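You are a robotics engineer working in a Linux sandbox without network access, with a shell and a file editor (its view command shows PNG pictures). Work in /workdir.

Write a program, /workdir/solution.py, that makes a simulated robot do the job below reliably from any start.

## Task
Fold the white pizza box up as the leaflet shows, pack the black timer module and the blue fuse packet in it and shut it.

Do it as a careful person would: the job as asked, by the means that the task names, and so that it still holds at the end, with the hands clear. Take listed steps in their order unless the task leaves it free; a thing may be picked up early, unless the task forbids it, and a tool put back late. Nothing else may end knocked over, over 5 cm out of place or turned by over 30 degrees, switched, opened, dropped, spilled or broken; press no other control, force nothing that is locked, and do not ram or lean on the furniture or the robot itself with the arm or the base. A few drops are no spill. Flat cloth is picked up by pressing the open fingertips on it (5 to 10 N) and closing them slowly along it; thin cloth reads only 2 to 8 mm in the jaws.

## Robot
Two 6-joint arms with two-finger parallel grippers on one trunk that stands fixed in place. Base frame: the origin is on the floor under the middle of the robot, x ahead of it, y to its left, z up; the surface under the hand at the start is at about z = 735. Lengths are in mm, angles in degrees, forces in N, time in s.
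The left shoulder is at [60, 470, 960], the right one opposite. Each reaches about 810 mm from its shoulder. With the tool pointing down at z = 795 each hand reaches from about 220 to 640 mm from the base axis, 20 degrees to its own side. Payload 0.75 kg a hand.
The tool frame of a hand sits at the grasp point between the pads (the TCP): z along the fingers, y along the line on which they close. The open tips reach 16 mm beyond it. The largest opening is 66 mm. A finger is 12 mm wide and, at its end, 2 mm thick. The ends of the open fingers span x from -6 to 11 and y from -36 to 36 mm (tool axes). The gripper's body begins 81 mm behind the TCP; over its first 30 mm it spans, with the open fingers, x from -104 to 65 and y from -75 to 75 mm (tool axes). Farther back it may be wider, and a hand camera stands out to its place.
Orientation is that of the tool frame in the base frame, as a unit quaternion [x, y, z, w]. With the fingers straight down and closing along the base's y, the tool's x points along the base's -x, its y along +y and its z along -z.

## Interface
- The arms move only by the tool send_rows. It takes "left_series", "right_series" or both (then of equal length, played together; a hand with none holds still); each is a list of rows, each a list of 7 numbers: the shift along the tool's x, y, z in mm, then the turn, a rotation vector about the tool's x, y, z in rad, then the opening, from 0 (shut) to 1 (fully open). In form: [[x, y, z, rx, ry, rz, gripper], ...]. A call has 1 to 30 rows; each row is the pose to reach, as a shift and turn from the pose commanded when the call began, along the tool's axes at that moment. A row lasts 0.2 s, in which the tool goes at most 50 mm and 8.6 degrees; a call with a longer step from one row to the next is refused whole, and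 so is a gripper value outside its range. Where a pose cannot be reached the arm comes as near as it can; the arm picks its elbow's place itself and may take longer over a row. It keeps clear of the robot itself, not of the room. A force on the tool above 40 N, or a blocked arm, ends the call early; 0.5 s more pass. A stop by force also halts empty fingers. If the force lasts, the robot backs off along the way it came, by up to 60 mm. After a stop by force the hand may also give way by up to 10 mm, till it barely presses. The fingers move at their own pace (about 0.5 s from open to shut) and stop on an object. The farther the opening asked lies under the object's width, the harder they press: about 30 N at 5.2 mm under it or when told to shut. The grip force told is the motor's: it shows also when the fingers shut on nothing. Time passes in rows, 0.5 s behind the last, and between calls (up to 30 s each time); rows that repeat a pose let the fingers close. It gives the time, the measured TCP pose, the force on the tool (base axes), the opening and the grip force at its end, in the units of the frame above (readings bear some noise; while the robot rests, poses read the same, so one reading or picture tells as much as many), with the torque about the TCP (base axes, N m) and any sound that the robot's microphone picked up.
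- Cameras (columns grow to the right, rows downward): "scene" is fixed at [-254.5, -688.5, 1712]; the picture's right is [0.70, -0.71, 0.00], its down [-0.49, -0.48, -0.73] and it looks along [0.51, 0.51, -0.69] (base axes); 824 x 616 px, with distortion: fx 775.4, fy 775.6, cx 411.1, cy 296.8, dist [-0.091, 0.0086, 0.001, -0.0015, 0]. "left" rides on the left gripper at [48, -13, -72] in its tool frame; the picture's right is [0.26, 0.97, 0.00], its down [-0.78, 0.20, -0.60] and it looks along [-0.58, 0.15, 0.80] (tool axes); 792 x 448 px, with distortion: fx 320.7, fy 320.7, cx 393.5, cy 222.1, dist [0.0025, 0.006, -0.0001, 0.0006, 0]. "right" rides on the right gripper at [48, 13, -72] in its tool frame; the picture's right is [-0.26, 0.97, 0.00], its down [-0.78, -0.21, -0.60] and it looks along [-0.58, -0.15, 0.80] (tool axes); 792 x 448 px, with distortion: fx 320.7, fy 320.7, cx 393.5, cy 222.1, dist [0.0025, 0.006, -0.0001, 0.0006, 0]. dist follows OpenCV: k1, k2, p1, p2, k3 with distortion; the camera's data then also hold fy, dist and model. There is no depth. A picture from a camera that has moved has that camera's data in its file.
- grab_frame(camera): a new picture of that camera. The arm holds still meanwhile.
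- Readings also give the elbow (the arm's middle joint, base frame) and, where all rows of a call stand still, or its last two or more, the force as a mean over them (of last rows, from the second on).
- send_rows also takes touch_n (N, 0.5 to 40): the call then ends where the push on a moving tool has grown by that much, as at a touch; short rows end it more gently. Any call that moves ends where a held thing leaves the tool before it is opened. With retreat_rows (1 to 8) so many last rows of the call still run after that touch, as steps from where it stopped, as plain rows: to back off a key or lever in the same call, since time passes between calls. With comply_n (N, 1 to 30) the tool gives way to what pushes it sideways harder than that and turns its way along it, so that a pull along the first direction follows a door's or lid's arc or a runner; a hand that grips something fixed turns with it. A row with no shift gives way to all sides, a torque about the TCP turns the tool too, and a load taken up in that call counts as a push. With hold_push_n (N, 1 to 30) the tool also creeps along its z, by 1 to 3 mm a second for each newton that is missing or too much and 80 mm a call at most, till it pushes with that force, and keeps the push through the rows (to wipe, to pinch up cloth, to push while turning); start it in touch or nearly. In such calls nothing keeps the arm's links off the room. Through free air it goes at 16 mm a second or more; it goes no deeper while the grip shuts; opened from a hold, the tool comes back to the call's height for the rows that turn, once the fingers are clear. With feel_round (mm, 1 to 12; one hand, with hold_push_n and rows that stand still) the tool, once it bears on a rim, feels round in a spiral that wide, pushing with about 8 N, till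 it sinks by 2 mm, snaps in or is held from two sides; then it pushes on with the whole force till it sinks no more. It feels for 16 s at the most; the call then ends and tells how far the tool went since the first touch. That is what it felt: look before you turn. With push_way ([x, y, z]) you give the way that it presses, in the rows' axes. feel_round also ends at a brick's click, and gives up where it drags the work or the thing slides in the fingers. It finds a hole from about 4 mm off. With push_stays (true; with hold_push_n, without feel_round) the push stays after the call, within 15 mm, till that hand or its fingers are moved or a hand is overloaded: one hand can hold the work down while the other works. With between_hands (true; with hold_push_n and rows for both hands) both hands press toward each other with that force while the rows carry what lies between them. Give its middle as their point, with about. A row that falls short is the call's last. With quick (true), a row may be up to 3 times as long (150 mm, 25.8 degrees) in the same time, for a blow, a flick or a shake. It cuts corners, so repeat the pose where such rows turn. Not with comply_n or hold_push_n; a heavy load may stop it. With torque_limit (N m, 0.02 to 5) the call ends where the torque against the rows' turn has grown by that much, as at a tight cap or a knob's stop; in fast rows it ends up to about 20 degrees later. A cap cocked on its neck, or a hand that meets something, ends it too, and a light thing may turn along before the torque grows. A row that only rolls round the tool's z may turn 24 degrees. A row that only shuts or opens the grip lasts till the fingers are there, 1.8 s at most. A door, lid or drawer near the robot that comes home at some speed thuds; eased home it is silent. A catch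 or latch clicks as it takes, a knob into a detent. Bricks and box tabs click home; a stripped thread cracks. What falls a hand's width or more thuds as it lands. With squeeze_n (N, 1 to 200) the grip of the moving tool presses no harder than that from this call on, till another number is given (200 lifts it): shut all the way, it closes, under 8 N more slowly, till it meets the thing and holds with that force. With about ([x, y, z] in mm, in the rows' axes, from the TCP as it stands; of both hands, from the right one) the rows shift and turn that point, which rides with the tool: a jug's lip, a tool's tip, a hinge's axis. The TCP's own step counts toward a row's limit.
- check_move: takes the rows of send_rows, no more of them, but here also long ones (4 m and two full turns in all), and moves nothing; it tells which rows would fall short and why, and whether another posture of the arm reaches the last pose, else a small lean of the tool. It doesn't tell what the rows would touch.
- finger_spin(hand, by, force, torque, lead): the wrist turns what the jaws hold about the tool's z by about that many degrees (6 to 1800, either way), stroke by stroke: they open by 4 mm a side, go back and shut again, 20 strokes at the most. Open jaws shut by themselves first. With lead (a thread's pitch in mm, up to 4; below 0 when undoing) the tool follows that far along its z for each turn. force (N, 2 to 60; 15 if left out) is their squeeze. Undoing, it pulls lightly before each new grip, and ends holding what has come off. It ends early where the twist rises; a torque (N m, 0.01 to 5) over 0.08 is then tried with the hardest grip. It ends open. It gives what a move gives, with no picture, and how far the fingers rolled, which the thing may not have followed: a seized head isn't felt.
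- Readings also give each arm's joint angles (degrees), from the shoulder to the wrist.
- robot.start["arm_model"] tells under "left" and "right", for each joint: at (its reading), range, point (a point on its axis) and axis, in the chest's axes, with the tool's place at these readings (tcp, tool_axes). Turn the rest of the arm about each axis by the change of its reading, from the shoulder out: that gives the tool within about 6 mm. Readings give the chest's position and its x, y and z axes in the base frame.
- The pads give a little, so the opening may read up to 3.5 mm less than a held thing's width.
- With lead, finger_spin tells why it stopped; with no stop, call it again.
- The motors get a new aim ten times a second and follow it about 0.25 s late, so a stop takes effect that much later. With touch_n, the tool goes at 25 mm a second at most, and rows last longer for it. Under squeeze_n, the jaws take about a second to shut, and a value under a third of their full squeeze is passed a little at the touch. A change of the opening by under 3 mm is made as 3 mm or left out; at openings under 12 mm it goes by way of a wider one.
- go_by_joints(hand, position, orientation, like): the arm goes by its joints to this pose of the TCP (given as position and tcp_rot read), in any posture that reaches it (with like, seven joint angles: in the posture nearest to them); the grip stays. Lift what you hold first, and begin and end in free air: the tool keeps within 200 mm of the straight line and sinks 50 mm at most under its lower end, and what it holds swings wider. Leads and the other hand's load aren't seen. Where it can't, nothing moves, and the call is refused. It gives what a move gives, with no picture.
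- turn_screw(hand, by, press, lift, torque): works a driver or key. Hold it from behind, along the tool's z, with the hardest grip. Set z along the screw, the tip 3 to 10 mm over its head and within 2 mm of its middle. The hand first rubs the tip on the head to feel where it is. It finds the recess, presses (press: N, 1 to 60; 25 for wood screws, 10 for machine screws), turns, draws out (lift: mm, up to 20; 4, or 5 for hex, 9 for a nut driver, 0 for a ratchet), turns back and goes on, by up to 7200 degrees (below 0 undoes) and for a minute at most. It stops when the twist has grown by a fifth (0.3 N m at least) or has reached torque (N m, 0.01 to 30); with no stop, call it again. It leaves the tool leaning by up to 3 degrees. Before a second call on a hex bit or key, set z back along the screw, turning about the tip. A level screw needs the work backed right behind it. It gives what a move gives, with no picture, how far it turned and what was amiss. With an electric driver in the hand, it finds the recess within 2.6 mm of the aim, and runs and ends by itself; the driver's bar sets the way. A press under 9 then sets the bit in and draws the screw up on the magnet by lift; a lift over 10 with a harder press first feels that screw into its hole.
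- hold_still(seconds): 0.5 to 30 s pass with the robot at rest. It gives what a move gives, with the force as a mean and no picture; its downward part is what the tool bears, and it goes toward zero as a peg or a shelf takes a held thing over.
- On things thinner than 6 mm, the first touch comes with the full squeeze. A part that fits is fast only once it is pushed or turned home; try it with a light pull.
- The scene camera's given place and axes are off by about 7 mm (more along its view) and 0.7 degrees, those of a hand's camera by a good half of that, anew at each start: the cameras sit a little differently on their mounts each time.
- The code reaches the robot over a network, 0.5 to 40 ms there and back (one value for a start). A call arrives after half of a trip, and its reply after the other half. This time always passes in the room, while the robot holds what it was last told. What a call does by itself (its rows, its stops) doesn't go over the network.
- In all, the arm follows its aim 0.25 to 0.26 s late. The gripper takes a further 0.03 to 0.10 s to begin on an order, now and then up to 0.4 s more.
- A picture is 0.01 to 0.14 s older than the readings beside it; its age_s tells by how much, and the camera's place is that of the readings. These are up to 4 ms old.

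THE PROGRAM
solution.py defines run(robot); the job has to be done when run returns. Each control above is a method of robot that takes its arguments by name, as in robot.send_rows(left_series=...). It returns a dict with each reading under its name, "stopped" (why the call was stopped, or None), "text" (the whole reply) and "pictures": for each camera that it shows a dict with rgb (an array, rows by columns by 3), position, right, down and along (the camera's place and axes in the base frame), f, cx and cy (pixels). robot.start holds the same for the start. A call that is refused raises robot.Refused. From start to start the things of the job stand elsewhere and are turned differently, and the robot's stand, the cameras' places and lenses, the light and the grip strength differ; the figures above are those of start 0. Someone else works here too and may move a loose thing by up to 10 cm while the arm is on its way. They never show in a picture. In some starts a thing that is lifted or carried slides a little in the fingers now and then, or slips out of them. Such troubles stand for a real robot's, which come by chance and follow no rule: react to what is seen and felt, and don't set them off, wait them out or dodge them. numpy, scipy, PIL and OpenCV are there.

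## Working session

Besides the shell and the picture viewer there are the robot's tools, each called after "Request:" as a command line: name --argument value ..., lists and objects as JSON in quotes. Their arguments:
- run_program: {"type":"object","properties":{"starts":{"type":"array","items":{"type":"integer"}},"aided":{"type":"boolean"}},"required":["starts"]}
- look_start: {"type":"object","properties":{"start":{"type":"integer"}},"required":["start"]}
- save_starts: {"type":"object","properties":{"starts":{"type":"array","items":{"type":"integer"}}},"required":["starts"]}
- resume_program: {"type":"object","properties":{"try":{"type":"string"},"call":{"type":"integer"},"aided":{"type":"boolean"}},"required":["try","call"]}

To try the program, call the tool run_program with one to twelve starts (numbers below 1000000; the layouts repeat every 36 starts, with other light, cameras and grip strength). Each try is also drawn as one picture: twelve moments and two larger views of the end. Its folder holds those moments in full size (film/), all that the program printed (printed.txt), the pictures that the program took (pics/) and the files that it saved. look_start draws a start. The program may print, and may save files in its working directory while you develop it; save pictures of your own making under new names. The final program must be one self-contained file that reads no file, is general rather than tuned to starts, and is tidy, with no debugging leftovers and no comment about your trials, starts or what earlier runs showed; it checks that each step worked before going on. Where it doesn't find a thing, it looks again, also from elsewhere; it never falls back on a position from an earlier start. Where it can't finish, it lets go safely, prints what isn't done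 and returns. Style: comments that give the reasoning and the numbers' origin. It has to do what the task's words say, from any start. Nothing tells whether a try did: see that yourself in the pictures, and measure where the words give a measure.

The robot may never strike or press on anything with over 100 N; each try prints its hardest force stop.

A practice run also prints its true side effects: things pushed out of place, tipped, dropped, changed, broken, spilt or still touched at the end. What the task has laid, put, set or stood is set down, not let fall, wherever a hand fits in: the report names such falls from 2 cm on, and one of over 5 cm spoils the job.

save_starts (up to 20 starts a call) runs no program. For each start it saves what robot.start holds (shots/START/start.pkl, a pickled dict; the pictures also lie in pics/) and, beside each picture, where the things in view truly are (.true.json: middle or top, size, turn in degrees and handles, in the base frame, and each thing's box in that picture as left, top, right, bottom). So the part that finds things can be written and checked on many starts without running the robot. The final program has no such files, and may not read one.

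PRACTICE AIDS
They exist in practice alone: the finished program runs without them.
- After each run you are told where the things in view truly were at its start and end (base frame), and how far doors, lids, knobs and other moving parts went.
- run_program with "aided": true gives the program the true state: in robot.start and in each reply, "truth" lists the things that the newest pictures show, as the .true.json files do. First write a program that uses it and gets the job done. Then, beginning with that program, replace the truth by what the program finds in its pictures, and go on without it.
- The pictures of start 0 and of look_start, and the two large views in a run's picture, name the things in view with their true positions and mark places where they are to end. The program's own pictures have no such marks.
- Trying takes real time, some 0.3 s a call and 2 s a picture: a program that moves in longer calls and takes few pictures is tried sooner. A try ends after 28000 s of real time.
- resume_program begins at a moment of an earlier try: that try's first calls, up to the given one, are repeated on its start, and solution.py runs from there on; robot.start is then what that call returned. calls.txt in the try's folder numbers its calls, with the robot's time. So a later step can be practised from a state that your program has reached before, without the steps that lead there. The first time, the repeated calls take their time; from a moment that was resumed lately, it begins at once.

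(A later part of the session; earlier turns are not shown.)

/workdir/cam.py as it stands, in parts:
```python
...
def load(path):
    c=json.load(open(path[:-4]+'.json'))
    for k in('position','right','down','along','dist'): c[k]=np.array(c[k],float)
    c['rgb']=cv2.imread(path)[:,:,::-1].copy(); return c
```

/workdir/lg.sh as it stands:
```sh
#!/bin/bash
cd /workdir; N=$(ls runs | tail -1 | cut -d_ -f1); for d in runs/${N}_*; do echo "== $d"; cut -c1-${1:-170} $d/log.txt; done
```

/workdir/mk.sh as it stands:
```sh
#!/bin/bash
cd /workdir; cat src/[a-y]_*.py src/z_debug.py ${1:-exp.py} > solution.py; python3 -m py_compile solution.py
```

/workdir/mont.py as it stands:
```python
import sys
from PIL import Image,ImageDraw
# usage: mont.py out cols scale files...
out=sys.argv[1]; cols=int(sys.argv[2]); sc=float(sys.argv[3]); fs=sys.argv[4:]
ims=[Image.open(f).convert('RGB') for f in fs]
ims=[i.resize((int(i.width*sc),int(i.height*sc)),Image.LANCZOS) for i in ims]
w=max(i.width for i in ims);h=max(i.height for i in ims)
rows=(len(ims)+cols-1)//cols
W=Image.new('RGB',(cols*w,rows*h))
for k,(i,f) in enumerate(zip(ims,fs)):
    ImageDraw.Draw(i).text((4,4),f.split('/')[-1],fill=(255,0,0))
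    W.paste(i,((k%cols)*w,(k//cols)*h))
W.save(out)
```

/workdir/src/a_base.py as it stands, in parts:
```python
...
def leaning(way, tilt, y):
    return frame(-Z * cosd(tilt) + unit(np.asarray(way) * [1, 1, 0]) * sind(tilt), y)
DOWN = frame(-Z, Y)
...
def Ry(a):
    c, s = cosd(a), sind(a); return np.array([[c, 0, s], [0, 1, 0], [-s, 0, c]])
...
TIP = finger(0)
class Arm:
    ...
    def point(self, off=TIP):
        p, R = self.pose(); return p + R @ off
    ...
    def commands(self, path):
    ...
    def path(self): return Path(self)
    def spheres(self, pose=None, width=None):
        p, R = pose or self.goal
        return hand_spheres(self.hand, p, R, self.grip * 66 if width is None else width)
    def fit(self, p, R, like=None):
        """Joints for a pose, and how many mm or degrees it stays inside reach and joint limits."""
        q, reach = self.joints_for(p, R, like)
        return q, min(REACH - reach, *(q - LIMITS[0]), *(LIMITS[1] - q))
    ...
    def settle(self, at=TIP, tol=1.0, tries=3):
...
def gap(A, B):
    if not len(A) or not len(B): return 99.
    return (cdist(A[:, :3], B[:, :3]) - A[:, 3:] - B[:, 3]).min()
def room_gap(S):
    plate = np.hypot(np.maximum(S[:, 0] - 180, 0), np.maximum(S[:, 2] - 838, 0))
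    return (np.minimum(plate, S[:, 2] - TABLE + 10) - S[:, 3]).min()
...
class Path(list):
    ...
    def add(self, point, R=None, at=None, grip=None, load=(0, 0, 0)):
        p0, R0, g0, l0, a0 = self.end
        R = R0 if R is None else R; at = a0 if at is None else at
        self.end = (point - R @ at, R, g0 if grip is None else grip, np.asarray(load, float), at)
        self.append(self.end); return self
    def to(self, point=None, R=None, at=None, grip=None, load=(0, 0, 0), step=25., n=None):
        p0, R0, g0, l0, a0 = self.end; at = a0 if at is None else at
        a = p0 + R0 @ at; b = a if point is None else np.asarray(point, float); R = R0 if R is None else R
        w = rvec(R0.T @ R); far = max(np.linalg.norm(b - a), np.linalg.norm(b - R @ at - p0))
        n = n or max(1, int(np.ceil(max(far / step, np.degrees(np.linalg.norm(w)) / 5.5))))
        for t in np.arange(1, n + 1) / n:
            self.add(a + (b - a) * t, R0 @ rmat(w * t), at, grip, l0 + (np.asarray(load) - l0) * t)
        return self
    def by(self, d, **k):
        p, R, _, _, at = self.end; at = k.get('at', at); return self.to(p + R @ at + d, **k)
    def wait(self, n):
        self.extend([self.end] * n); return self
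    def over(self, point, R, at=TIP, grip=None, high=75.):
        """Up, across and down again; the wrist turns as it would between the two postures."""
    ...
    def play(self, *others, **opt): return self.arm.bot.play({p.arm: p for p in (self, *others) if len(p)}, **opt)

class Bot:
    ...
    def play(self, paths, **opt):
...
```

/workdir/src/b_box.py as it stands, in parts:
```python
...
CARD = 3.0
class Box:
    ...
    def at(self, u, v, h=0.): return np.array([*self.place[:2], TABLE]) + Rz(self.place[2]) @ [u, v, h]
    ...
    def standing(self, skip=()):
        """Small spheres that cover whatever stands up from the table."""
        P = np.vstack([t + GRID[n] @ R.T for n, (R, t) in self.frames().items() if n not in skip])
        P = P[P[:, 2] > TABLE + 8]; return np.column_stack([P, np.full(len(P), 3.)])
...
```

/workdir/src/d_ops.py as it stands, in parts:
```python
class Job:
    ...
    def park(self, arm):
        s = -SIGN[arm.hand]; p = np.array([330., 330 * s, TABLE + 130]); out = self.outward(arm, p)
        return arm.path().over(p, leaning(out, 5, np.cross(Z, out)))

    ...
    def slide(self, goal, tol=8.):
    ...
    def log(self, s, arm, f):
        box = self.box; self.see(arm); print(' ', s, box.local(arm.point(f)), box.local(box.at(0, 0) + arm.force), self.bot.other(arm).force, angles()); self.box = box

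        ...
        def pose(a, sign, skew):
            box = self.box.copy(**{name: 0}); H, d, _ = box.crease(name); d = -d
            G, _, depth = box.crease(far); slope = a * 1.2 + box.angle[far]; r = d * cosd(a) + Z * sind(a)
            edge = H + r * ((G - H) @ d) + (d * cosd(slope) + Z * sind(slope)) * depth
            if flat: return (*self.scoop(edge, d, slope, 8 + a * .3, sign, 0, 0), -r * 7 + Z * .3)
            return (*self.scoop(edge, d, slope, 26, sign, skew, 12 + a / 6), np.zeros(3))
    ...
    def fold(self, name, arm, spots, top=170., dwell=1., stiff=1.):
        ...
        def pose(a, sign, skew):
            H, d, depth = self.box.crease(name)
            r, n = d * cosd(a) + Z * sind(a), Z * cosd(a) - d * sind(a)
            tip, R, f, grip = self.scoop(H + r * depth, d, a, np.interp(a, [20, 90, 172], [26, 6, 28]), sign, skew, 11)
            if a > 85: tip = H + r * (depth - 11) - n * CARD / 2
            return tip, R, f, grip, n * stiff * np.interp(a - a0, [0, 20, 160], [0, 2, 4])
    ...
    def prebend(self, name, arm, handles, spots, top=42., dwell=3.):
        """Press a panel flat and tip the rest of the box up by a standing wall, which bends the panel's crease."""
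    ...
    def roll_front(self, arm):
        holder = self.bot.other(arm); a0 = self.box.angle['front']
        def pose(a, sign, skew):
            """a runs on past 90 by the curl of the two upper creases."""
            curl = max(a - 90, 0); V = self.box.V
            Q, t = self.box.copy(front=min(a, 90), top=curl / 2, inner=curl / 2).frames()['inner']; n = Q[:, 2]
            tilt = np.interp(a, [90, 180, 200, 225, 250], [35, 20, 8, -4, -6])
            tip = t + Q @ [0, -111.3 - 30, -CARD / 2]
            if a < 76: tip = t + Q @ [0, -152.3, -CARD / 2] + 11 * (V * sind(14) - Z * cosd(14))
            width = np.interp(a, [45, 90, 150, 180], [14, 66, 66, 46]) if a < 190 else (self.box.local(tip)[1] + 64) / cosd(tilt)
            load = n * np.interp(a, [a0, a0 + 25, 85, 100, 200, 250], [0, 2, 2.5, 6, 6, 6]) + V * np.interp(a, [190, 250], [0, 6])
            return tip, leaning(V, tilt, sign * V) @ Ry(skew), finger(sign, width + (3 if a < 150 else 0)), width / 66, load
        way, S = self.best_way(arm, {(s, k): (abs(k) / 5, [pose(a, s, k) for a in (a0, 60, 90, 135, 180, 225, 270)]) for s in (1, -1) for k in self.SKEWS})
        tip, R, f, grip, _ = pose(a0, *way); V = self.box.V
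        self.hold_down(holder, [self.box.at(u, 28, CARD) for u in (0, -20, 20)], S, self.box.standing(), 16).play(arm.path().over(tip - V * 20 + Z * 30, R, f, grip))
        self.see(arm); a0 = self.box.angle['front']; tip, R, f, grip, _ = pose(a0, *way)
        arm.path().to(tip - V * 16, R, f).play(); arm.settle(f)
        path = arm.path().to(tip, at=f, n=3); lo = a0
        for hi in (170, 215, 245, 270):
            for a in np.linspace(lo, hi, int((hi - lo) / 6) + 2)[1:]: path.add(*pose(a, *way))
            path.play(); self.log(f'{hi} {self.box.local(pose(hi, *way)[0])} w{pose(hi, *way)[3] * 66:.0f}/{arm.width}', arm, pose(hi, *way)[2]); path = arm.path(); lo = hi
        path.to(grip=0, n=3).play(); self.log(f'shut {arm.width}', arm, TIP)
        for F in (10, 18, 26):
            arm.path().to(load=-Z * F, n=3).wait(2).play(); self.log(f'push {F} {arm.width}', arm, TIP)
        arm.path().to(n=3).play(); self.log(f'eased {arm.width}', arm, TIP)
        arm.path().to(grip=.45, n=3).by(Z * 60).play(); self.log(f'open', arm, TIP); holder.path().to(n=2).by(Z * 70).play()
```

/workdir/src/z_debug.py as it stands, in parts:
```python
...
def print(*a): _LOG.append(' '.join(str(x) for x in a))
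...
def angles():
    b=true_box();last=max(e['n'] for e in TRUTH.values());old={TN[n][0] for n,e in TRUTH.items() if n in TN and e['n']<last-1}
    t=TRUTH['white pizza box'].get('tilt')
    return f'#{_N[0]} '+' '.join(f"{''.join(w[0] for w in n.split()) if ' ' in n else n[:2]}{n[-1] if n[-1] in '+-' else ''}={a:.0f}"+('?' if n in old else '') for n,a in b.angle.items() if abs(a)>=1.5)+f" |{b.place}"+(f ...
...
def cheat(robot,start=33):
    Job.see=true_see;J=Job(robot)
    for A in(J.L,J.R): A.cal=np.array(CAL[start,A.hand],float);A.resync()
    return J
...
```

Request:
resume_program --try "031_start33" --call 181 --aided true

```text
start 33: the program ran to its end; ended at 333 s after 43 calls; force stops 0; side effects: none; picture: runs/033_start33/film.png
truly, at the start (base frame, mm): white pizza box middle [401.0, 39.0, 736.0], turned -3.0 degrees; black timer module middle [427.0, -329.0, 752.0], turned -172.0 degrees; white pizza box inside top [401.0, 41.0, 738.0], turned -3.0 degrees; blue fuse packet middle [416.0, -250.0, 752.0], turned -172.0 degrees; white pizza box left side middle [288.0, 46.0, 736.0], turned to 0.0 degrees (shut 90.0, open 0.0); white pizza box left back ear middle [293.0, 128.0, 736.0], turned to 0.0 degrees (shut 90.0, open 0.0); white pizza box back wall middle [405.0, 122.0, 736.0], turned to -0.0 degrees (shut 90.0, open 0.0); white pizza box front wall middle [396.0, -44.0, 736.0], turned to -0.0 degrees (shut 90.0, open 0.0); white pizza box left front ear middle [283.0, -39.0, 736.0], turned to -0.0 degrees (shut 90.0, open 0.0); white pizza box wall top middle [394.0, -69.0, 736.0], turned to -0.0 degrees (shut 90.0, open 0.0); white pizza box inner wall middle [393.0, -93.0, 736.0], turned to 0.0 degrees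 (shut 90.0, open 0.0); white pizza box left lid wing middle [308.0, 209.0, 736.0], turned to 0.0 degrees (shut 90.0, open 0.0); white pizza box lid middle [410.0, 200.0, 736.0], turned to -0.0 degrees (shut 90.0, open 0.0); white pizza box right side middle [514.0, 32.0, 736.0], turned to 0.0 degrees (shut 90.0, open 0.0); small goods board middle [421.0, -284.0, 739.0], turned -172.0 degrees; white pizza box right back ear middle [518.0, 115.0, 736.0], turned to 0.0 degrees (shut 90.0, open 0.0)
truly, at the end (base frame, mm): white pizza box middle [396.0, 44.0, 737.0], turned -9.0 degrees; black timer module middle [427.0, -329.0, 752.0], turned -172.0 degrees; white pizza box inside top [396.0, 46.0, 738.0], turned -9.0 degrees; blue fuse packet middle [416.0, -250.0, 752.0], turned -172.0 degrees; small goods board middle [421.0, -284.0, 739.0], turned -172.0 degrees; white pizza box left lid wing middle [319.0, 222.0, 737.0], turned to 1.3 degrees (shut 90.0, open 0.0); white pizza box lid flap middle [432.0, 276.0, 737.0], turned to 0.1 degrees (shut 90.0, open 0.0); white pizza box lid middle [420.0, 204.0, 737.0], turned to 0.1 degrees (shut 90.0, open 0.0); white pizza box left back ear middle [335.0, 114.0, 761.0], turned to 85.9 degrees (shut 90.0, open 0.0); white pizza box back wall middle [409.0, 127.0, 736.0], turned to -0.0 degrees (shut 90.0, open 0.0); white pizza box right lid wing middle [522.0, 191.0, 737.0], turned to 1.3 degrees (shut 90.0, open 0.0); white pizza box left side middle [303.0, 59.0, 758.0], turned to 81.9 degrees (shut 90.0, open 0.0); white pizza box right back ear middle [475.0, 93.0, 761.0], turned to 86.4 degrees (shut 90.0, open 0.0); white pizza box wall top middle [383.0, -43.0, 774.0], turned to 41.6 degrees (shut 90.0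, open 0.0); yellow towel middle [609.0, -437.0, 759.0], its own corners [[627.0, -353.0, 738.0], [683.0, -443.0, 740.0], [641.0, -587.0, 748.0], [632.0, -372.0, 775.0]], 24% lying open; white pizza box inner wall middle [386.0, -24.0, 786.0], turned to 61.9 degrees (shut 90.0, open 0.0)
truly, parts that move: white pizza box left side turns from 90 (shut) to 0 (open) degrees: 0 at the start, 0 to 88.3 on the way, 81.9 at the end; white pizza box left back ear turns from 90 (shut) to 0 (open) degrees: 0 at the start, 0 to 85.9 on the way, 85.9 at the end; white pizza box back wall turns from 90 (shut) to 0 (open) degrees: -0 at the start, -0 to -0 on the way, -0 at the end; white pizza box front wall turns from 90 (shut) to 0 (open) degrees: -0 at the start, -0 to 92 on the way, 51.5 at the end; white pizza box left front ear turns from 90 (shut) to 0 (open) degrees: -0 at the start, -0 to 102.5 on the way, 86.4 at the end; white pizza box wall top turns from 90 (shut) to 0 (open) degrees: -0 at the start, -0 to 79.2 on the way, 41.6 at the end; white pizza box inner wall turns from 90 (shut) to 0 (open) degrees: 0 at the start, 0 to 110.6 on the way, 61.9 at the end; white pizza box left lid wing turns from 90 (shut) to 0 (open) degrees: 0 at the start, 0 to 1.3 on the way, 1.3 at the end
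```

```bash
cd /workdir; ./lg.sh 220
```

```text
== runs/033_start33
  way right (1, 0) 7
  hold left [-20.  28.   3.] 6 [ 0.1 -0.6 -0.8]
  170 [  0.  -27.8  56.4] w53/52.9 [ -2.  -28.5  55.6] [-2.8 -4.8  8.1] [-3.3  4.4 24.6] #12 fr=92 to=56 in=18 si-=82 fe-=102 be-=86 si+=82 fe+=103 be+=86 |[394.5  44.5  -8.8]
  215 [  0.  -30.   31.7] w34/34.4 [ -0.7 -30.6  30.2] [-2.7 -4.5  5. ] [-2.9  4.8 24.8] #15 fr=91 to=70 in=54 si-=87 fe-=94 be-=86 si+=87 fe+=94 be+=86 |[394.6  44.5  -8.8]
  245 [ -0.  -40.8  19.4] w23/23.2 [ -0.1 -40.6  25.9] [ -4.  -11.5  10. ] [-3.1  4.3 25.1] #18 fr=91 to=79 in=67 si-=88 fe-=93 be-=86 si+=88 fe+=93 be+=86 |[394.8  44.4  -9. ]
  270 [  0.  -53.2  14.5] w11/14.7 [  0.3 -50.6  24.9] [0.5 2.6 5.5] [-3.6  5.4 26.2] #21 fr=91 to=76 in=89 si-=88 fe-=92 be-=86 si+=88 fe+=92 be+=86 |[394.9  44.5  -9. ]
  shut 12.2 [  0.1 -56.4  26. ] [-1.6 -3.   7.3] [-2.9  3.6 24.6] #24 fr=91 to=70 in=102 si-=88 fe-=92 be-=86 si+=88 fe+=92 be+=86 |[395.   44.5  -8.9]
  push 10 8.8 [  0.8 -58.7  25. ] [ -5.5 -10.9  24.7] [-1.8  4.1 23.5] #27 fr=91 to=69 in=111 si-=88 fe-=90 be-=86 si+=88 fe+=90 be+=86 |[395.2  44.7  -8.7]
  push 18 8.8 [  0.5 -58.4  25.5] [-4.6 -9.3 32.9] [-2.9  4.  23.1] #30 fr=91 to=70 in=110 si-=88 fe-=90 be-=86 si+=88 fe+=90 be+=86 |[395.3  44.8  -8.7]
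  push 26 8.8 [  1.1 -58.6  24.5] [-3.  -4.  39.8] [-2.6  4.  24.8] #33 fr=91 to=73 in=107 si-=88 fe-=90 be-=86 si+=88 fe+=90 be+=86 |[395.3  44.8  -8.7]
  eased 8.8 [  1.3 -59.   24. ] [-5.2 -8.4 -1.1] [-4.   7.4 28.6] #36 fr=91 to=73 in=107 si-=88 fe-=90 be-=86 si+=88 fe+=90 be+=86 |[395.5  44.7  -8.7]
  open [  1.6 -58.6  75.6] [ 0.3  0.8 -2.5] [-3.3  4.6 24.8] #39 fr=52 to=42 in=62 si-=82 fe-=86 be-=86 si+=82 fe+=87 be+=86 |[395.5  44.6  -8.8]
#41 fr=52 to=42 in=62 si-=82 fe-=86 be-=86 si+=82 fe+=87 be+=86 |[396.1  44.3  -8.6]
#43 fr=52? to=42 in=62 si-=82 fe-=86? be-=86 si+=82? fe+=87? be+=86 |[396.2  44.3  -8.6]
```

```bash
cd /workdir; python3 - <<'E'
s=open('/workdir/src/d_ops.py').read()
a=s.index("        for F in (10, 18, 26):"); b=s.index("        arm.path().to(n=3).play(); self.log(f'eased")
s=s[:a]+'''        for t in (-3, -10, -17, -24):
            arm.path().to(arm.point(), leaning(V, t, way[0] * V) @ Ry(way[1]), TIP, load=-Z * 4, n=3).wait(2).play(); self.log(f'tilt {t} {arm.width}', arm, TIP)
'''+s[b:]
s=s.replace("tilt = np.interp(a, [90, 180, 200, 225, 250], [35, 20, 8, -4, -6])","tilt = np.interp(a, [90, 180, 200, 225, 250], [35, 20, 8, 0, 4])")
open('/workdir/src/d_ops.py','w').write(s)
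E
./mk.sh
```

```text
(no output)
```

Request:
resume_program --try "031_start33" --call 181 --aided true

```text
start 33: the program ran to its end; ended at 336 s after 48 calls; force stops 0; side effects: none; picture: runs/034_start33/film.png
truly, at the start (base frame, mm): white pizza box middle [401.0, 39.0, 736.0], turned -3.0 degrees; black timer module middle [427.0, -329.0, 752.0], turned -172.0 degrees; white pizza box inside top [401.0, 41.0, 738.0], turned -3.0 degrees; blue fuse packet middle [416.0, -250.0, 752.0], turned -172.0 degrees; white pizza box left side middle [288.0, 46.0, 736.0], turned to 0.0 degrees (shut 90.0, open 0.0); white pizza box left back ear middle [293.0, 128.0, 736.0], turned to 0.0 degrees (shut 90.0, open 0.0); white pizza box back wall middle [405.0, 122.0, 736.0], turned to -0.0 degrees (shut 90.0, open 0.0); white pizza box front wall middle [396.0, -44.0, 736.0], turned to -0.0 degrees (shut 90.0, open 0.0); white pizza box left front ear middle [283.0, -39.0, 736.0], turned to -0.0 degrees (shut 90.0, open 0.0); white pizza box wall top middle [394.0, -69.0, 736.0], turned to -0.0 degrees (shut 90.0, open 0.0); white pizza box inner wall middle [393.0, -93.0, 736.0], turned to 0.0 degrees (shut 90.0, open 0.0); white pizza box left lid wing middle [308.0, 209.0, 736.0], turned to 0.0 degrees (shut 90.0, open 0.0); white pizza box lid middle [410.0, 200.0, 736.0], turned to -0.0 degrees (shut 90.0, open 0.0); white pizza box right side middle [514.0, 32.0, 736.0], turned to 0.0 degrees (shut 90.0, open 0.0); small goods board middle [421.0, -284.0, 739.0], turned -172.0 degrees; white pizza box right back ear middle [518.0, 115.0, 736.0], turned to 0.0 degrees (shut 90.0, open 0.0)
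truly, at the end (base frame, mm): white pizza box middle [383.0, 29.0, 737.0], turned -15.0 degrees; black timer module middle [427.0, -329.0, 752.0], turned -172.0 degrees; white pizza box inside top [383.0, 31.0, 738.0], turned -15.0 degrees; blue fuse packet middle [416.0, -250.0, 752.0], turned -172.0 degrees; small goods board middle [421.0, -284.0, 739.0], turned -172.0 degrees; white pizza box left lid wing middle [325.0, 214.0, 737.0], turned to 1.3 degrees (shut 90.0, open 0.0); white pizza box lid flap middle [442.0, 257.0, 737.0], turned to 0.1 degrees (shut 90.0, open 0.0); white pizza box lid middle [424.0, 185.0, 737.0], turned to -0.0 degrees (shut 90.0, open 0.0); white pizza box left back ear middle [330.0, 106.0, 761.0], turned to 83.8 degrees (shut 90.0, open 0.0); white pizza box back wall middle [404.0, 110.0, 737.0], turned to 0.0 degrees (shut 90.0, open 0.0); white pizza box right lid wing middle [524.0, 162.0, 737.0], turned to 1.3 degrees (shut 90.0, open 0.0); white pizza box wall top middle [360.0, -56.0, 774.0], turned to 35.2 degrees (shut 90.0, open 0.0); white pizza box left side middle [291.0, 54.0, 758.0], turned to 82.0 degrees (shut 90.0, open 0.0); white pizza box inner wall middle [365.0, -38.0, 785.0], turned to 69.4 degrees (shut 90.0, open 0.0); white pizza box front wall middle [363.0, -43.0, 753.0], turned to 51.4 degrees (shut 90.0, open 0.0); white pizza box right back ear middle [466.0, 69.0, 761.0], turned to 86.3 degrees (shut 90.0, open 0.0)
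truly, parts that move: white pizza box left side turns from 90 (shut) to 0 (open) degrees: 0 at the start, 0 to 88.3 on the way, 82 at the end; white pizza box left back ear turns from 90 (shut) to 0 (open) degrees: 0 at the start, 0 to 85.9 on the way, 83.8 at the end; white pizza box back wall turns from 90 (shut) to 0 (open) degrees: -0 at the start, -0 to 3.2 on the way, 0 at the end; white pizza box front wall turns from 90 (shut) to 0 (open) degrees: -0 at the start, -0 to 91.9 on the way, 51.4 at the end; white pizza box left front ear turns from 90 (shut) to 0 (open) degrees: -0 at the start, -0 to 101.6 on the way, 86.4 at the end; white pizza box wall top turns from 90 (shut) to 0 (open) degrees: -0 at the start, -0 to 64.1 on the way, 35.2 at the end; white pizza box inner wall turns from 90 (shut) to 0 (open) degrees: 0 at the start, 0 to 119.7 on the way, 69.4 at the end; white pizza box left lid wing turns from 90 (shut) to 0 (open) degrees: 0 at the start, 0 to 1.3 on the way, 1.3 at the end
```

```bash
cd /workdir; ./lg.sh 220
```

```text
== runs/034_start33
  way right (1, 0) 15
  hold left [-20.  28.   3.] 11 [ 0.1 -0.6 -0.8]
  170 [ -0.  -27.8  56.4] w53/52.6 [ -1.7 -29.6  53. ] [-2.8 -6.1  8.8] [-4.2  4.  24.3] #12 fr=92 to=54 in=24 si-=82 fe-=102 be-=86 si+=82 fe+=102 be+=86 |[394.5  44.7  -8.8]
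  215 [ -0.  -30.   31.7] w34/34.2 [ -0.  -31.8  29.1] [-1.1 -3.2  5.8] [-4.   5.2 25.5] #15 fr=90 to=60 in=68 si-=86 fe-=94 be-=86 si+=86 fe+=94 be+=86 |[394.9  44.6  -9. ]
  245 [ -0.  -40.8  19.4] w23/23.8 [  0.6 -40.7  24. ] [2.2 3.6 5.5] [-1.9  4.4 26. ] #18 fr=89 to=64 in=83 si-=87 fe-=91 be-=86 si+=87 fe+=91 be+=86 |[394.7  44.6  -9. ]
  [stopped] 19 stopped in row 5 (right hand): the held thing left the tool; the commanded pose is now the measured one
  270 [  0.  -53.2  14.5] w11/11.8 [  0.6 -51.8  21.6] [0.1 0.3 2.4] [-2.1  1.9 21.9] #23 fr=90 to=62 in=111 si-=88 fe-=90 be-=86 si+=88 fe+=90 be+=86 |[394.9  44.4  -8.9]
  shut 8.5 [  1.2 -58.4  21.2] [0.2 0.9 4. ] [-3.   4.4 23.7] #26 fr=90 to=62 in=117 si-=88 fe-=90 be-=86 si+=88 fe+=90 be+=86 |[394.8  44.4  -9. ]
  tilt -3 8.2 [  0.6 -58.9  20.3] [-3.9 -7.1  6.9] [-3.2  3.5 24.1] #29 fr=91 to=63 in=117 si-=88 fe-=90 be-=86 si+=88 fe+=90 be+=86 |[394.8  44.4  -9. ]
  tilt -10 10.0 [  1.  -60.2  19.4] [-3.4 -9.5  6.2] [-2.9  4.9 24.6] #32 fr=91 to=64 in=116 si-=88 fe-=90 be-=86 si+=88 fe+=90 be+=86 |[395.1  44.5  -8.9]
  tilt -17 10.9 [ -2.8 -63.1  19.8] [ 5.4 10.8  4.9] [-0.4 -2.2 19.7] #35 fr=91 to=64 in=116 si-=88 fe-=90 be-=86 si+=88 fe+=90 be+=86 |[392.6  42.  -10.6]
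  tilt -24 13.8 [-15.  -79.   21.8] [ 4.8 13.   0.5] [-1.6 -5.4 19.2] #38 fr=91 to=63 in=116 si-=88 fe-=90 be-=85 si+=88 fe+=90 be+=86 |[381.3  28.7 -13.5]
  eased 12.8 [-17.2 -78.7  27.9] [ 6.2 18.2 -5.3] [-5.7 -2.5 23.7] #41 fr=91 to=60 in=120 ba=3 si-=88 fe-=90 be-=86 si+=88 fe+=90 be+=86 |[380.2  28.2 -14. ] t3
  open [-20.8 -94.5  78.5] [ 0.5  2.4 -1.2] [-3.1 -1.7 20.6] #44 fr=52 to=35 in=70 si-=88 fe-=86 be-=84 si+=82 fe+=87 be+=86 |[378.9  26.9 -14.7]
#46 fr=51 to=35 in=69 si-=82 fe-=86 be-=84 si+=82 fe+=87 be+=86 |[382.6  29.3 -14.8]
#48 fr=51 to=35 in=69 si-=82 fe-=86? be-=84 si+=82? fe+=87? be+=86 |[382.6  29.4 -14.8]
```

```bash
cd /workdir; python3 - <<'E'
s=open('/workdir/src/d_ops.py').read()
a=s.index("        path.to(grip=0, n=3).play(); self.log(f'shut"); b=s.index("        arm.path().to(grip=.45, n=3)")
s=s[:a]+'''        path.add(*pose(270, *way)[:3], 0, pose(270, *way)[4]).wait(2).play(squeeze_n=16); self.log(f'shut {arm.width}', arm, TIP)
        U = self.box.U; spot = self.box.at(-72, -56, 49); S = arm.spheres()
        Rs = [leaning(U, t, g * U) @ Ry(k) for t in (25, 35) for g in (1, -1) for k in (0, 10, -10)]
        sc = [min(gap(S, holder.spheres((spot - R @ TIP, R), 0)), holder.fit(spot - R @ TIP, R)[1], room_gap(holder.spheres((spot - R @ TIP, R), 0)), 20) for R in Rs]
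        print(np.round(sc)); R = Rs[int(np.argmax(sc))]
        holder.path().to(n=2).by(Z * 70).over(self.box.at(-90, 40, 90), R).to(spot + Z * 25 - U * 20).to(spot + Z * 6).play(); holder.settle(); self.log('over', holder, TIP)
        for F in (5, 10, 15, 20, 25):
            holder.path().to(spot, load=-Z * F, n=2).wait(2).play(); self.log(f'press {F} {arm.width}', holder, TIP)
        holder.path().to(n=2).by(Z * 30 - U * 20).play()
'''+s[b:].replace("; holder.path().to(n=2).by(Z * 70).play()","")
s=s.replace("tip = t + Q @ [0, -111.3 - 30, -CARD / 2]","tip = t + Q @ [20, -111.3 - 30, -CARD / 2]").replace("tip = t + Q @ [0, -152.3, -CARD / 2]","tip = t + Q @ [20, -152.3, -CARD / 2]").replace("for u in (0, -20, 20)], S, self.box.standing(), 16","for u in (0, 20)], S, self.box.standing(), 16")
s=s.replace("[35, 20, 8, 0, 4]","[35, 20, 8, -2, -3]")
open('/workdir/src/d_ops.py','w').write(s)
E
./mk.sh
```

```text
(no output)
```

Request:
resume_program --try "031_start33" --call 181 --aided true

```text
start 33: the program ran to its end; ended at 343 s after 54 calls; force stops 0; side effects: none; picture: runs/035_start33/film.png
truly, at the start (base frame, mm): white pizza box middle [401.0, 39.0, 736.0], turned -3.0 degrees; black timer module middle [427.0, -329.0, 752.0], turned -172.0 degrees; white pizza box inside top [401.0, 41.0, 738.0], turned -3.0 degrees; blue fuse packet middle [416.0, -250.0, 752.0], turned -172.0 degrees; white pizza box left side middle [288.0, 46.0, 736.0], turned to 0.0 degrees (shut 90.0, open 0.0); white pizza box left back ear middle [293.0, 128.0, 736.0], turned to 0.0 degrees (shut 90.0, open 0.0); white pizza box back wall middle [405.0, 122.0, 736.0], turned to -0.0 degrees (shut 90.0, open 0.0); white pizza box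 front wall middle [396.0, -44.0, 736.0], turned to -0.0 degrees (shut 90.0, open 0.0); white pizza box left front ear middle [283.0, -39.0, 736.0], turned to -0.0 degrees (shut 90.0, open 0.0); white pizza box wall top middle [394.0, -69.0, 736.0], turned to -0.0 degrees (shut 90.0, open 0.0); white pizza box inner wall middle [393.0, -93.0, 736.0], turned to 0.0 degrees (shut 90.0, open 0.0); white pizza box left lid wing middle [308.0, 209.0, 736.0], turned to 0.0 degrees (shut 90.0, open 0.0); white pizza box lid middle [410.0, 200.0, 736.0], turned to -0.0 degrees (shut 90.0, open 0.0); white pizza box right side middle [514.0, 32.0, 736.0], turned to 0.0 degrees (shut 90.0, open 0.0); small goods board middle [421.0, -284.0, 739.0], turned -172.0 degrees; white pizza box right back ear middle [518.0, 115.0, 736.0], turned to 0.0 degrees (shut 90.0, open 0.0)
truly, at the end (base frame, mm): white pizza box middle [309.0, -258.0, 748.0], turned 28.0 degrees; black timer module middle [427.0, -329.0, 752.0], turned -172.0 degrees; white pizza box inside top [308.0, -257.0, 749.0], turned 28.0 degrees; white pizza box inner wall middle [333.0, -320.0, 801.0], turned to 71.1 degrees (shut 90.0, open 0.0); white pizza box wall top middle [344.0, -337.0, 792.0], turned to 34.5 degrees (shut 90.0, open 0.0); white pizza box front wall middle [341.0, -325.0, 770.0], turned to 51.7 degrees (shut 90.0, open 0.0); white pizza box left front ear middle [273.0, -343.0, 767.0], turned to 86.5 degrees (shut 90.0, open 0.0); white pizza box right side middle [388.0, -214.0, 783.0], turned to 82.3 degrees (shut 90.0, open 0.0); white pizza box left side middle [223.0, -302.0, 755.0], turned to 81.8 degrees (shut 90.0, open 0.0); small goods board middle [421.0, -284.0, 739.0], turned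 -172.0 degrees; white pizza box right back ear middle [339.0, -173.0, 778.0], turned to 86.1 degrees (shut 90.0, open 0.0); white pizza box left back ear middle [216.0, -238.0, 757.0], turned to 85.6 degrees (shut 90.0, open 0.0); white pizza box back wall middle [271.0, -185.0, 741.0], turned to 0.1 degrees (shut 90.0, open 0.0); white pizza box lid middle [235.0, -116.0, 735.0], turned to -0.1 degrees (shut 90.0, open 0.0); white pizza box right lid wing middle [324.0, -66.0, 751.0], turned to 1.3 degrees (shut 90.0, open 0.0); yellow towel middle [609.0, -437.0, 759.0], its own corners [[627.0, -353.0, 738.0], [683.0, -443.0, 740.0], [641.0, -587.0, 748.0], [632.0, -372.0, 775.0]], 24% lying open
truly, parts that move: white pizza box left side turns from 90 (shut) to 0 (open) degrees: 0 at the start, 0 to 87.8 on the way, 81.8 at the end; white pizza box left back ear turns from 90 (shut) to 0 (open) degrees: 0 at the start, 0 to 85.9 on the way, 85.6 at the end; white pizza box back wall turns from 90 (shut) to 0 (open) degrees: -0 at the start, -0 to 1.4 on the way, 0.1 at the end; white pizza box front wall turns from 90 (shut) to 0 (open) degrees: -0 at the start, -0 to 92 on the way, 51.7 at the end; white pizza box left front ear turns from 90 (shut) to 0 (open) degrees: -0 at the start, -0 to 102 on the way, 86.5 at the end; white pizza box wall top turns from 90 (shut) to 0 (open) degrees: -0 at the start, -0 to 61.6 on the way, 34.5 at the end; white pizza box inner wall turns from 90 (shut) to 0 (open) degrees: 0 at the start, 0 to 120.6 on the way, 71.1 at the end; white pizza box left lid wing turns from 90 (shut) to 0 (open) degrees: 0 at the start, 0 to 1.3 on the way, 1.3 at the end
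```

```bash
cd /workdir; ./lg.sh 220
```

```text
== runs/035_start33
  way right (1, 0) 5
  hold left [-0. 28.  3.] 8 [ 0.1 -0.6 -0.8]
  170 [ 20.  -27.8  56.4] w53/52.8 [ 16.  -27.9  54.3] [-2.5 -5.9  7.4] [-4.3  4.  23.1] #14 fr=92 to=54 in=23 si-=82 fe-=102 be-=86 si+=82 fe+=102 be+=86 |[394.5  44.7  -8.8]
  215 [ 20.  -30.   31.7] w34/34.2 [ 18.3 -30.7  30.1] [-1.7 -4.3  6.9] [-4.3  4.3 25.5] #17 fr=91 to=56 in=72 si-=85 fe-=94 be-=86 si+=85 fe+=94 be+=86 |[394.7  44.6  -8.9]
  245 [ 20.  -40.8  19.4] w23/23.8 [ 18.3 -39.6  22. ] [ 0.5 -2.3  6.2] [-3.6  4.7 24.8] #20 fr=91 to=56 in=93 si-=86 fe-=92 be-=86 si+=86 fe+=92 be+=86 |[394.9  44.6  -9. ]
  270 [ 20.  -53.2  14.5] w11/12.4 [ 19.  -51.3  22.3] [0.3 0.8 3.6] [-3.2  4.1 24.7] #23 fr=90 to=58 in=112 si-=87 fe-=91 be-=86 si+=87 fe+=91 be+=86 |[394.7  44.6  -9. ]
  shut 8.5 [ 18.5 -58.5  21.6] [-3.8 -7.7 -0.5] [-3.4  4.8 24.1] #26 fr=91 to=58 in=120 si-=88 fe-=90 be-=86 si+=88 fe+=90 be+=86 |[394.8  44.6  -9. ]
[20. 17. 20. -2. -1. -1.  3.  3.  5. -1.  6. -5.]
  over [-71.3 -55.4  55.6] [ 0.3 -0.2  1.4] [-2.7 -2.3  0.4] #32 fr=91 to=59 in=120 si-=88 fe-=90 be-=86 si+=88 fe+=90? be+=86 |[396.3  45.6  -8.5]
  press 5 8.5 [-72.2 -53.   48.6] [-2.   1.7 11.1] [-1.2 -3.3 -0.8] #35 fr=91 to=60 in=120 si-=88 fe-=90 be-=86? si+=88 fe+=90? be+=86 |[396.9  45.8  -8.5]
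  press 10 8.5 [-72.  -53.6  49. ] [ 0.1  1.  14.8] [-3.  -3.  -0.3] #38 fr=91 to=60 in=120 si-=88 fe-=90 be-=86? si+=88 fe+=90? be+=86 |[396.9  45.7  -8.5]
  press 15 8.5 [-71.7 -53.   48.9] [ 0.6 -0.5 20.1] [-2.5 -1.9 -1.7] #41 fr=91 to=60 in=119 si-=88 fe-=90 be-=86? si+=88 fe+=90? be+=86 |[396.9  45.7  -8.5]
  press 20 8.5 [-71.7 -53.   48.9] [ 1.1  0.1 24.4] [-1.9 -2.2 -2. ] #44 fr=91 to=61 in=119 si-=88 fe-=90 be-=86? si+=88 fe+=90? be+=86 |[396.8  45.7  -8.5]
  press 25 8.5 [-71.8 -52.4  48.4] [ 2.9 -2.7 27.8] [-1.3 -2.3 -2. ] #47 fr=91 to=61 in=118 si-=88 fe-=90 be-=86? si+=88 fe+=90? be+=86 |[396.6  45.7  -8.6]
  open [ 19.7 -58.4  73.1] [ 0.2 -0.2 -2.5] [ 0.7 -3.3 -2.5] #51 fr=85 to=44 in=94 si-=87 fe-=89 be-=86? si+=87 fe+=90? be+=86 |[395.   34.2  -9.5] t11
#52 fr=85 to=44 in=94 si-=87 fe-=89 be-=86? si+=87 fe+=90? be+=86 |[394.9  34.2  -9.6] t11
#54 fr=52 to=34 in=71 si-=82 fe-=86 be-=86 si+=82 fe+=90? be+=86 |[ 306.7 -258.7   27.1] t10
```

```bash
cd /workdir; cat > rec.py <<'E'
import pickle,sys,glob
d=sorted(glob.glob('/workdir/runs/*'))[-1] if len(sys.argv)<4 else glob.glob(f'/workdir/runs/{sys.argv[3]}*')[0]
R=pickle.load(open(d+'/rec.pkl','rb'))
for i,(k,kw,r) in list(enumerate(R,1))[int(sys.argv[1])-1:int(sys.argv[2])]:
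    if k!='grab_frame': print(i,k,{a:b for a,b in kw.items() if 'series' not in a and a not in('position','orientation','like')},r.get('time_s'),'L',r.get('left_ft_force'),r.get('left_grip_width'),r.get('left_grip_force'),'R',r.get('right_ft_force'),r.get('right_grip_width'),r.get('right_grip_force'),r.get('stopped') or '')
E
python3 rec.py 12 50; P=$(ls runs/035_start33/pics/*left.png | tail -3 | head -2); Q=$(ls runs/035_start33/pics/*right.png | tail -2); python3 mont.py tmp/m.png 2 1 $P $Q
```

```text
12 send_rows {} 312.9 L [-4.3, 4.0, 23.1] 0.0 25.8 R [-3.4, -5.4, 7.4] 52.8 0.0 
15 send_rows {} 315.7 L [-4.3, 4.3, 25.5] 0.0 25.4 R [-2.3, -4.0, 6.9] 34.2 0.5 
18 send_rows {} 317.5 L [-3.6, 4.7, 24.8] 0.0 26.0 R [0.1, -2.3, 6.2] 23.8 4.9 
21 send_rows {} 319.2 L [-3.2, 4.1, 24.7] 0.0 25.8 R [0.4, 0.7, 3.6] 12.4 14.1 
24 send_rows {'squeeze_n': 16} 320.6 L [-3.4, 4.8, 24.1] 0.0 25.8 R [-4.9, -7.0, -0.5] 8.5 14.3 
27 send_rows {} 326.5 L [-1.4, 4.6, 1.1] 0.0 25.7 R [-2.1, -3.0, 0.2] 8.4 13.8 
28 send_rows {} 327.2 L [1.8, -3.1, -2.1] 0.0 26.4 R [-2.8, -2.8, -0.4] 8.4 13.6 
29 send_rows {} 328.0 L [1.8, -4.4, -2.3] 0.0 25.6 R [-2.2, -2.5, 0.6] 8.4 13.4 
30 send_rows {} 328.7 L [0.3, -0.2, 1.4] 0.0 25.8 R [-2.7, -2.3, 0.4] 8.4 13.5 
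33 send_rows {} 330.2 L [-1.7, 2.0, 11.1] 0.0 25.4 R [-1.2, -3.3, -0.8] 8.5 14.1 
36 send_rows {} 331.6 L [0.3, 1.0, 14.8] 0.0 25.4 R [-3.0, -3.0, -0.3] 8.5 14.0 
39 send_rows {} 333.1 L [0.5, -0.6, 20.1] 0.0 25.6 R [-2.5, -1.9, -1.7] 8.5 14.0 
42 send_rows {} 334.5 L [1.1, -0.1, 24.4] 0.0 25.7 R [-1.9, -2.2, -2.0] 8.5 13.8 
45 send_rows {} 336.0 L [2.5, -3.1, 27.8] 0.0 25.6 R [-1.3, -2.3, -2.0] 8.5 13.8 
48 send_rows {} 337.6 L [1.9, -3.5, -1.2] 0.0 25.6 R [-1.4, -1.3, 1.1] 8.5 13.6 
49 send_rows {} 339.6 L [0.7, -3.3, -2.5] 0.0 25.5 R [0.2, -0.2, -2.5] 29.8 1.5 
```

View /workdir/tmp/m.png

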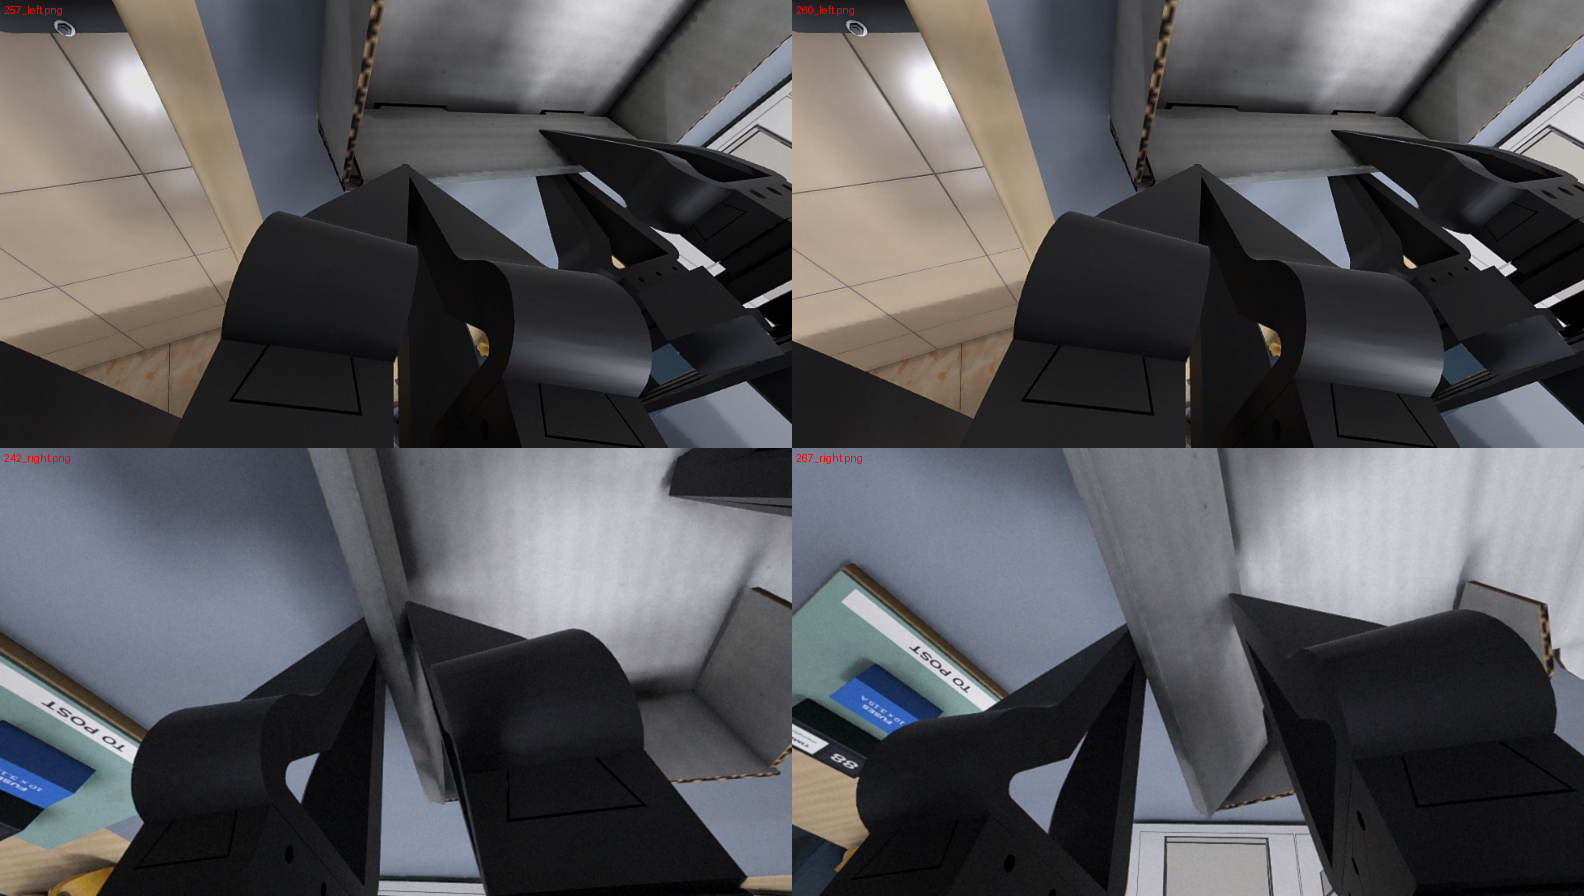

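```bash
cd /workdir; cat > exp.py <<'E'
def main(robot):
    J=cheat(robot);J.edge=245;L,R=J.L,J.R;R.grip=0;L.grip=0;J.see(L);J.see(R);print(angles())
    spot=J.box.at(-72,-55,49);p=R.point()
    L.path().to(spot,load=-Z*20,n=4).wait(2).play();J.log('press',L,TIP)
    for F in (8,14,20,26):
        R.path().to(p,load=-Z*F,n=2).wait(3).play();J.log(f'slide {F} {R.width}',R,TIP)
    for F in (26,31):
        L.path().to(spot,load=-Z*F,n=2).wait(3).play();J.log(f'press {F}',L,TIP)
    R.path().to(R.point(),n=3).to(grip=1,n=3).play();J.log('open',R,TIP)
    L.path().to(n=3).by(Z*30-J.box.U*20).play();J.log('off',R,TIP)
E
./mk.sh
```

```text
(no output)
```

Request:
resume_program --try "035_start33" --call 213 --aided true

```text
start 33: the program ran to its end; ended at 344 s after 27 calls; force stops 1, the hardest at 40 N; side effects: ship box front is still touched; ship box inner is still touched; picture: runs/036_start33/film.png
truly, at the start (base frame, mm): white pizza box middle [401.0, 39.0, 736.0], turned -3.0 degrees; black timer module middle [427.0, -329.0, 752.0], turned -172.0 degrees; white pizza box inside top [401.0, 41.0, 738.0], turned -3.0 degrees; blue fuse packet middle [416.0, -250.0, 752.0], turned -172.0 degrees; white pizza box left side middle [288.0, 46.0, 736.0], turned to 0.0 degrees (shut 90.0, open 0.0); white pizza box left back ear middle [293.0, 128.0, 736.0], turned to 0.0 degrees (shut 90.0, open 0.0); white pizza box back wall middle [405.0, 122.0, 736.0], turned to -0.0 degrees (shut 90.0, open 0.0); white pizza box front wall middle [396.0, -44.0, 736.0], turned to -0.0 degrees (shut 90.0, open 0.0); white pizza box left front ear middle [283.0, -39.0, 736.0], turned to -0.0 degrees (shut 90.0, open 0.0); white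 pizza box wall top middle [394.0, -69.0, 736.0], turned to -0.0 degrees (shut 90.0, open 0.0); white pizza box inner wall middle [393.0, -93.0, 736.0], turned to 0.0 degrees (shut 90.0, open 0.0); white pizza box left lid wing middle [308.0, 209.0, 736.0], turned to 0.0 degrees (shut 90.0, open 0.0); white pizza box lid middle [410.0, 200.0, 736.0], turned to -0.0 degrees (shut 90.0, open 0.0); white pizza box right side middle [514.0, 32.0, 736.0], turned to 0.0 degrees (shut 90.0, open 0.0); small goods board middle [421.0, -284.0, 739.0], turned -172.0 degrees; white pizza box right back ear middle [518.0, 115.0, 736.0], turned to 0.0 degrees (shut 90.0, open 0.0)
truly, at the end (base frame, mm): white pizza box middle [398.0, 45.0, 737.0], turned -9.0 degrees; black timer module middle [427.0, -329.0, 752.0], turned -172.0 degrees; white pizza box inside top [398.0, 46.0, 738.0], turned -9.0 degrees; blue fuse packet middle [416.0, -250.0, 752.0], turned -172.0 degrees; white pizza box inner wall middle [389.0, -9.0, 759.0], turned to 86.7 degrees (shut 90.0, open 0.0); white pizza box front wall middle [388.0, -16.0, 759.0], turned to 90.1 degrees (shut 90.0, open 0.0); white pizza box wall top middle [388.0, -12.0, 780.0], turned to 94.0 degrees (shut 90.0, open 0.0); white pizza box left front ear middle [325.0, -2.0, 759.0], turned to 89.7 degrees (shut 90.0, open 0.0); white pizza box left side middle [307.0, 60.0, 759.0], turned to 89.7 degrees (shut 90.0, open 0.0); white pizza box right side middle [488.0, 30.0, 759.0], turned to 89.7 degrees (shut 90.0, open 0.0); white pizza box right back ear middle [474.0, 93.0, 758.0], turned to 86.4 degrees (shut 90.0, open 0.0); white pizza box back wall middle [411.0, 127.0, 737.0], turned to 0.3 degrees (shut 90.0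, open 0.0); white pizza box lid middle [424.0, 204.0, 737.0], turned to 0.0 degrees (shut 90.0, open 0.0); white pizza box left lid wing middle [323.0, 223.0, 737.0], turned to 1.3 degrees (shut 90.0, open 0.0); white pizza box right lid wing middle [526.0, 190.0, 737.0], turned to 1.3 degrees (shut 90.0, open 0.0); small goods board middle [421.0, -284.0, 739.0], turned -172.0 degrees
truly, parts that move: white pizza box left side turns from 90 (shut) to 0 (open) degrees: 0 at the start, 0 to 89.7 on the way, 89.7 at the end; white pizza box left back ear turns from 90 (shut) to 0 (open) degrees: 0 at the start, 0 to 85.9 on the way, 85.9 at the end; white pizza box back wall turns from 90 (shut) to 0 (open) degrees: -0 at the start, -0 to 0.3 on the way, 0.3 at the end; white pizza box front wall turns from 90 (shut) to 0 (open) degrees: -0 at the start, -0 to 92 on the way, 90.1 at the end; white pizza box left front ear turns from 90 (shut) to 0 (open) degrees: -0 at the start, -0 to 102 on the way, 89.7 at the end; white pizza box wall top turns from 90 (shut) to 0 (open) degrees: -0 at the start, -0 to 94 on the way, 94 at the end; white pizza box inner wall turns from 90 (shut) to 0 (open) degrees: 0 at the start, 0 to 120.6 on the way, 86.7 at the end; white pizza box left lid wing turns from 90 (shut) to 0 (open) degrees: 0 at the start, 0 to 1.3 on the way, 1.3 at the end
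y
    def play(self, *others, **opt): return self.arm.bot.play({p.arm: p for p in (self, *others) if len(p)}, **opt)
                                           ~~~~~~~~~~~~~~~~~^^^^^^^^^^^^^^^^^^^^^^^^^^^^^^^^^^^^^^^^^^^^^^^^^^^^^^
  File "solution.py", line 220, in play
    raise Trouble((short or [r['stopped']])[0])
<run_path>.Trouble: stopped in row 5 (left hand): the force on the tool passed its limit at 40 N (the readings are from after the stop); the commanded pose is now the measured one
```

```bash
cd /workdir; ./lg.sh 220
```

```text
== runs/036_start33
#6 fr=91 to=59 in=120 si-=88 fe-=90 be-=86? si+=88 fe+=90? be+=86 |[396.9  45.8  -8.5]
  press [-75.4 -53.4  48.8] [-2.8  2.7 27.3] [ 0.2 -0.8 -1.8] #9 fr=91 to=60 in=119 si-=88 fe-=90 be-=86? si+=88 fe+=90? be+=86 |[397.   45.8  -8.7] t1
  [key] 10 heard click, click
  [txt] 10 heard: click, click
  slide 8 8.8 [ 18.2 -59.   19.4] [3.3 5.9 9.7] [-1.4  0.6 25.9] #12 fr=90 to=80 in=101 si-=89 fe-=90 be-=86? si+=89 fe+=90? be+=86 |[397.2  45.3  -8.9]
  slide 14 8.8 [ 18.3 -58.7  20. ] [ 1.2  0.2 16.7] [-1.2  0.2 24. ] #15 fr=91 to=81 in=100 si-=89 fe-=90 be-=86? si+=89 fe+=90? be+=86 |[397.2  45.3  -8.9]
  slide 20 8.8 [ 17.9 -58.7  18.9] [ 3.3  5.7 20.2] [-0.9 -1.1 22.4] #18 fr=91 to=83 in=97 si-=89 fe-=90 be-=86? si+=89 fe+=90? be+=86 |[397.2  45.3  -8.9]
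  slide 26 9.0 [ 17.3 -59.   12.4] [ 1.9  4.6 20.3] [-1.8 -0.8 21.6] #21 fr=90 to=89 in=92 si-=89 fe-=90 be-=86? si+=89 fe+=90? be+=86 |[397.2  45.3  -8.9]
  press 26 [-74.6 -51.7  45.7] [ 0.9 -1.1 25.8] [ 2.8  5.  19.3] #24 fr=91 to=92 in=89 si-=89 fe-=90 be-=86? si+=89 fe+=90? be+=86 |[397.3  45.1  -9.1]
  [stopped] 25 stopped in row 5 (left hand): the force on the tool passed its limit at 40 N (the readings are from after the stop); the commanded pose is n
Traceback (most recent call last):
  File "solution.py", line 539, in run
    try: main(_Spy(robot))
         ~~~~^^^^^^^^^^^^^
  File "solution.py", line 549, in main
    L.path().to(spot,load=-Z*F,n=2).wait(3).play();J.log(f'press {F}',L,TIP)
    ~~~~~~~~~~~~~~~~~~~~~~~~~~~~~~~~~~~~~~~~~~~~^^
  File "solution.py", line 194, in play
    def play(self, *others, **opt): return self.arm.bot.play({p.arm: p for p in (self, *others) if len(p)}, **opt)
                                           ~~~~~~~~~~~~~~~~~^^^^^^^^^^^^^^^^^^^^^^^^^^^^^^^^^^^^^^^^^^^^^^^^^^^^^^
  File "solution.py", line 220, in play
    raise Trouble((short or [r['stopped']])[0])
<run_path>.Trouble: stopped in row 5 (left hand): the force on the tool passed its limit at 40 N (the readings are from after the stop); the commanded pose is now the measured one
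```

```bash
cd /workdir
cat > exp.py <<'E'
def main(robot):
    J=cheat(robot);J.edge=245;L,R=J.L,J.R;J.see(L);J.see(R);print(angles())
    L.path().add(L.point(),grip=0).by(Z*30-J.box.U*20).play()
    R.path().to(grip=.6,n=3).wait(1).by(Z*60).play(squeeze_n=200);J.log('open',R,TIP)
    J.park(L).play(J.park(R));J.see();print(angles())
    J.slide((450,-30,20));print(angles())
    J.prebend('flap',R,[('side-',-115,35),('side+',115,35)],[(0,238)]);J.see(L);print(angles())
    J.fold('flap',L,[(0,140),(0,125),(-40,130)],170,15);J.see(L);print(angles())
    J.park(L).play(J.park(R));J.see();print(angles())
    J.prebend('wing+',L,[('flap',-55,240)],[(106,170)]);J.see(L);print(angles())
E
./mk.sh; tail -3 runs/036_start33/calls.txt
```

```text
238 342.3 s send_rows
239 343.1 s go_by_joints
240 343.8 s go_by_joints
```

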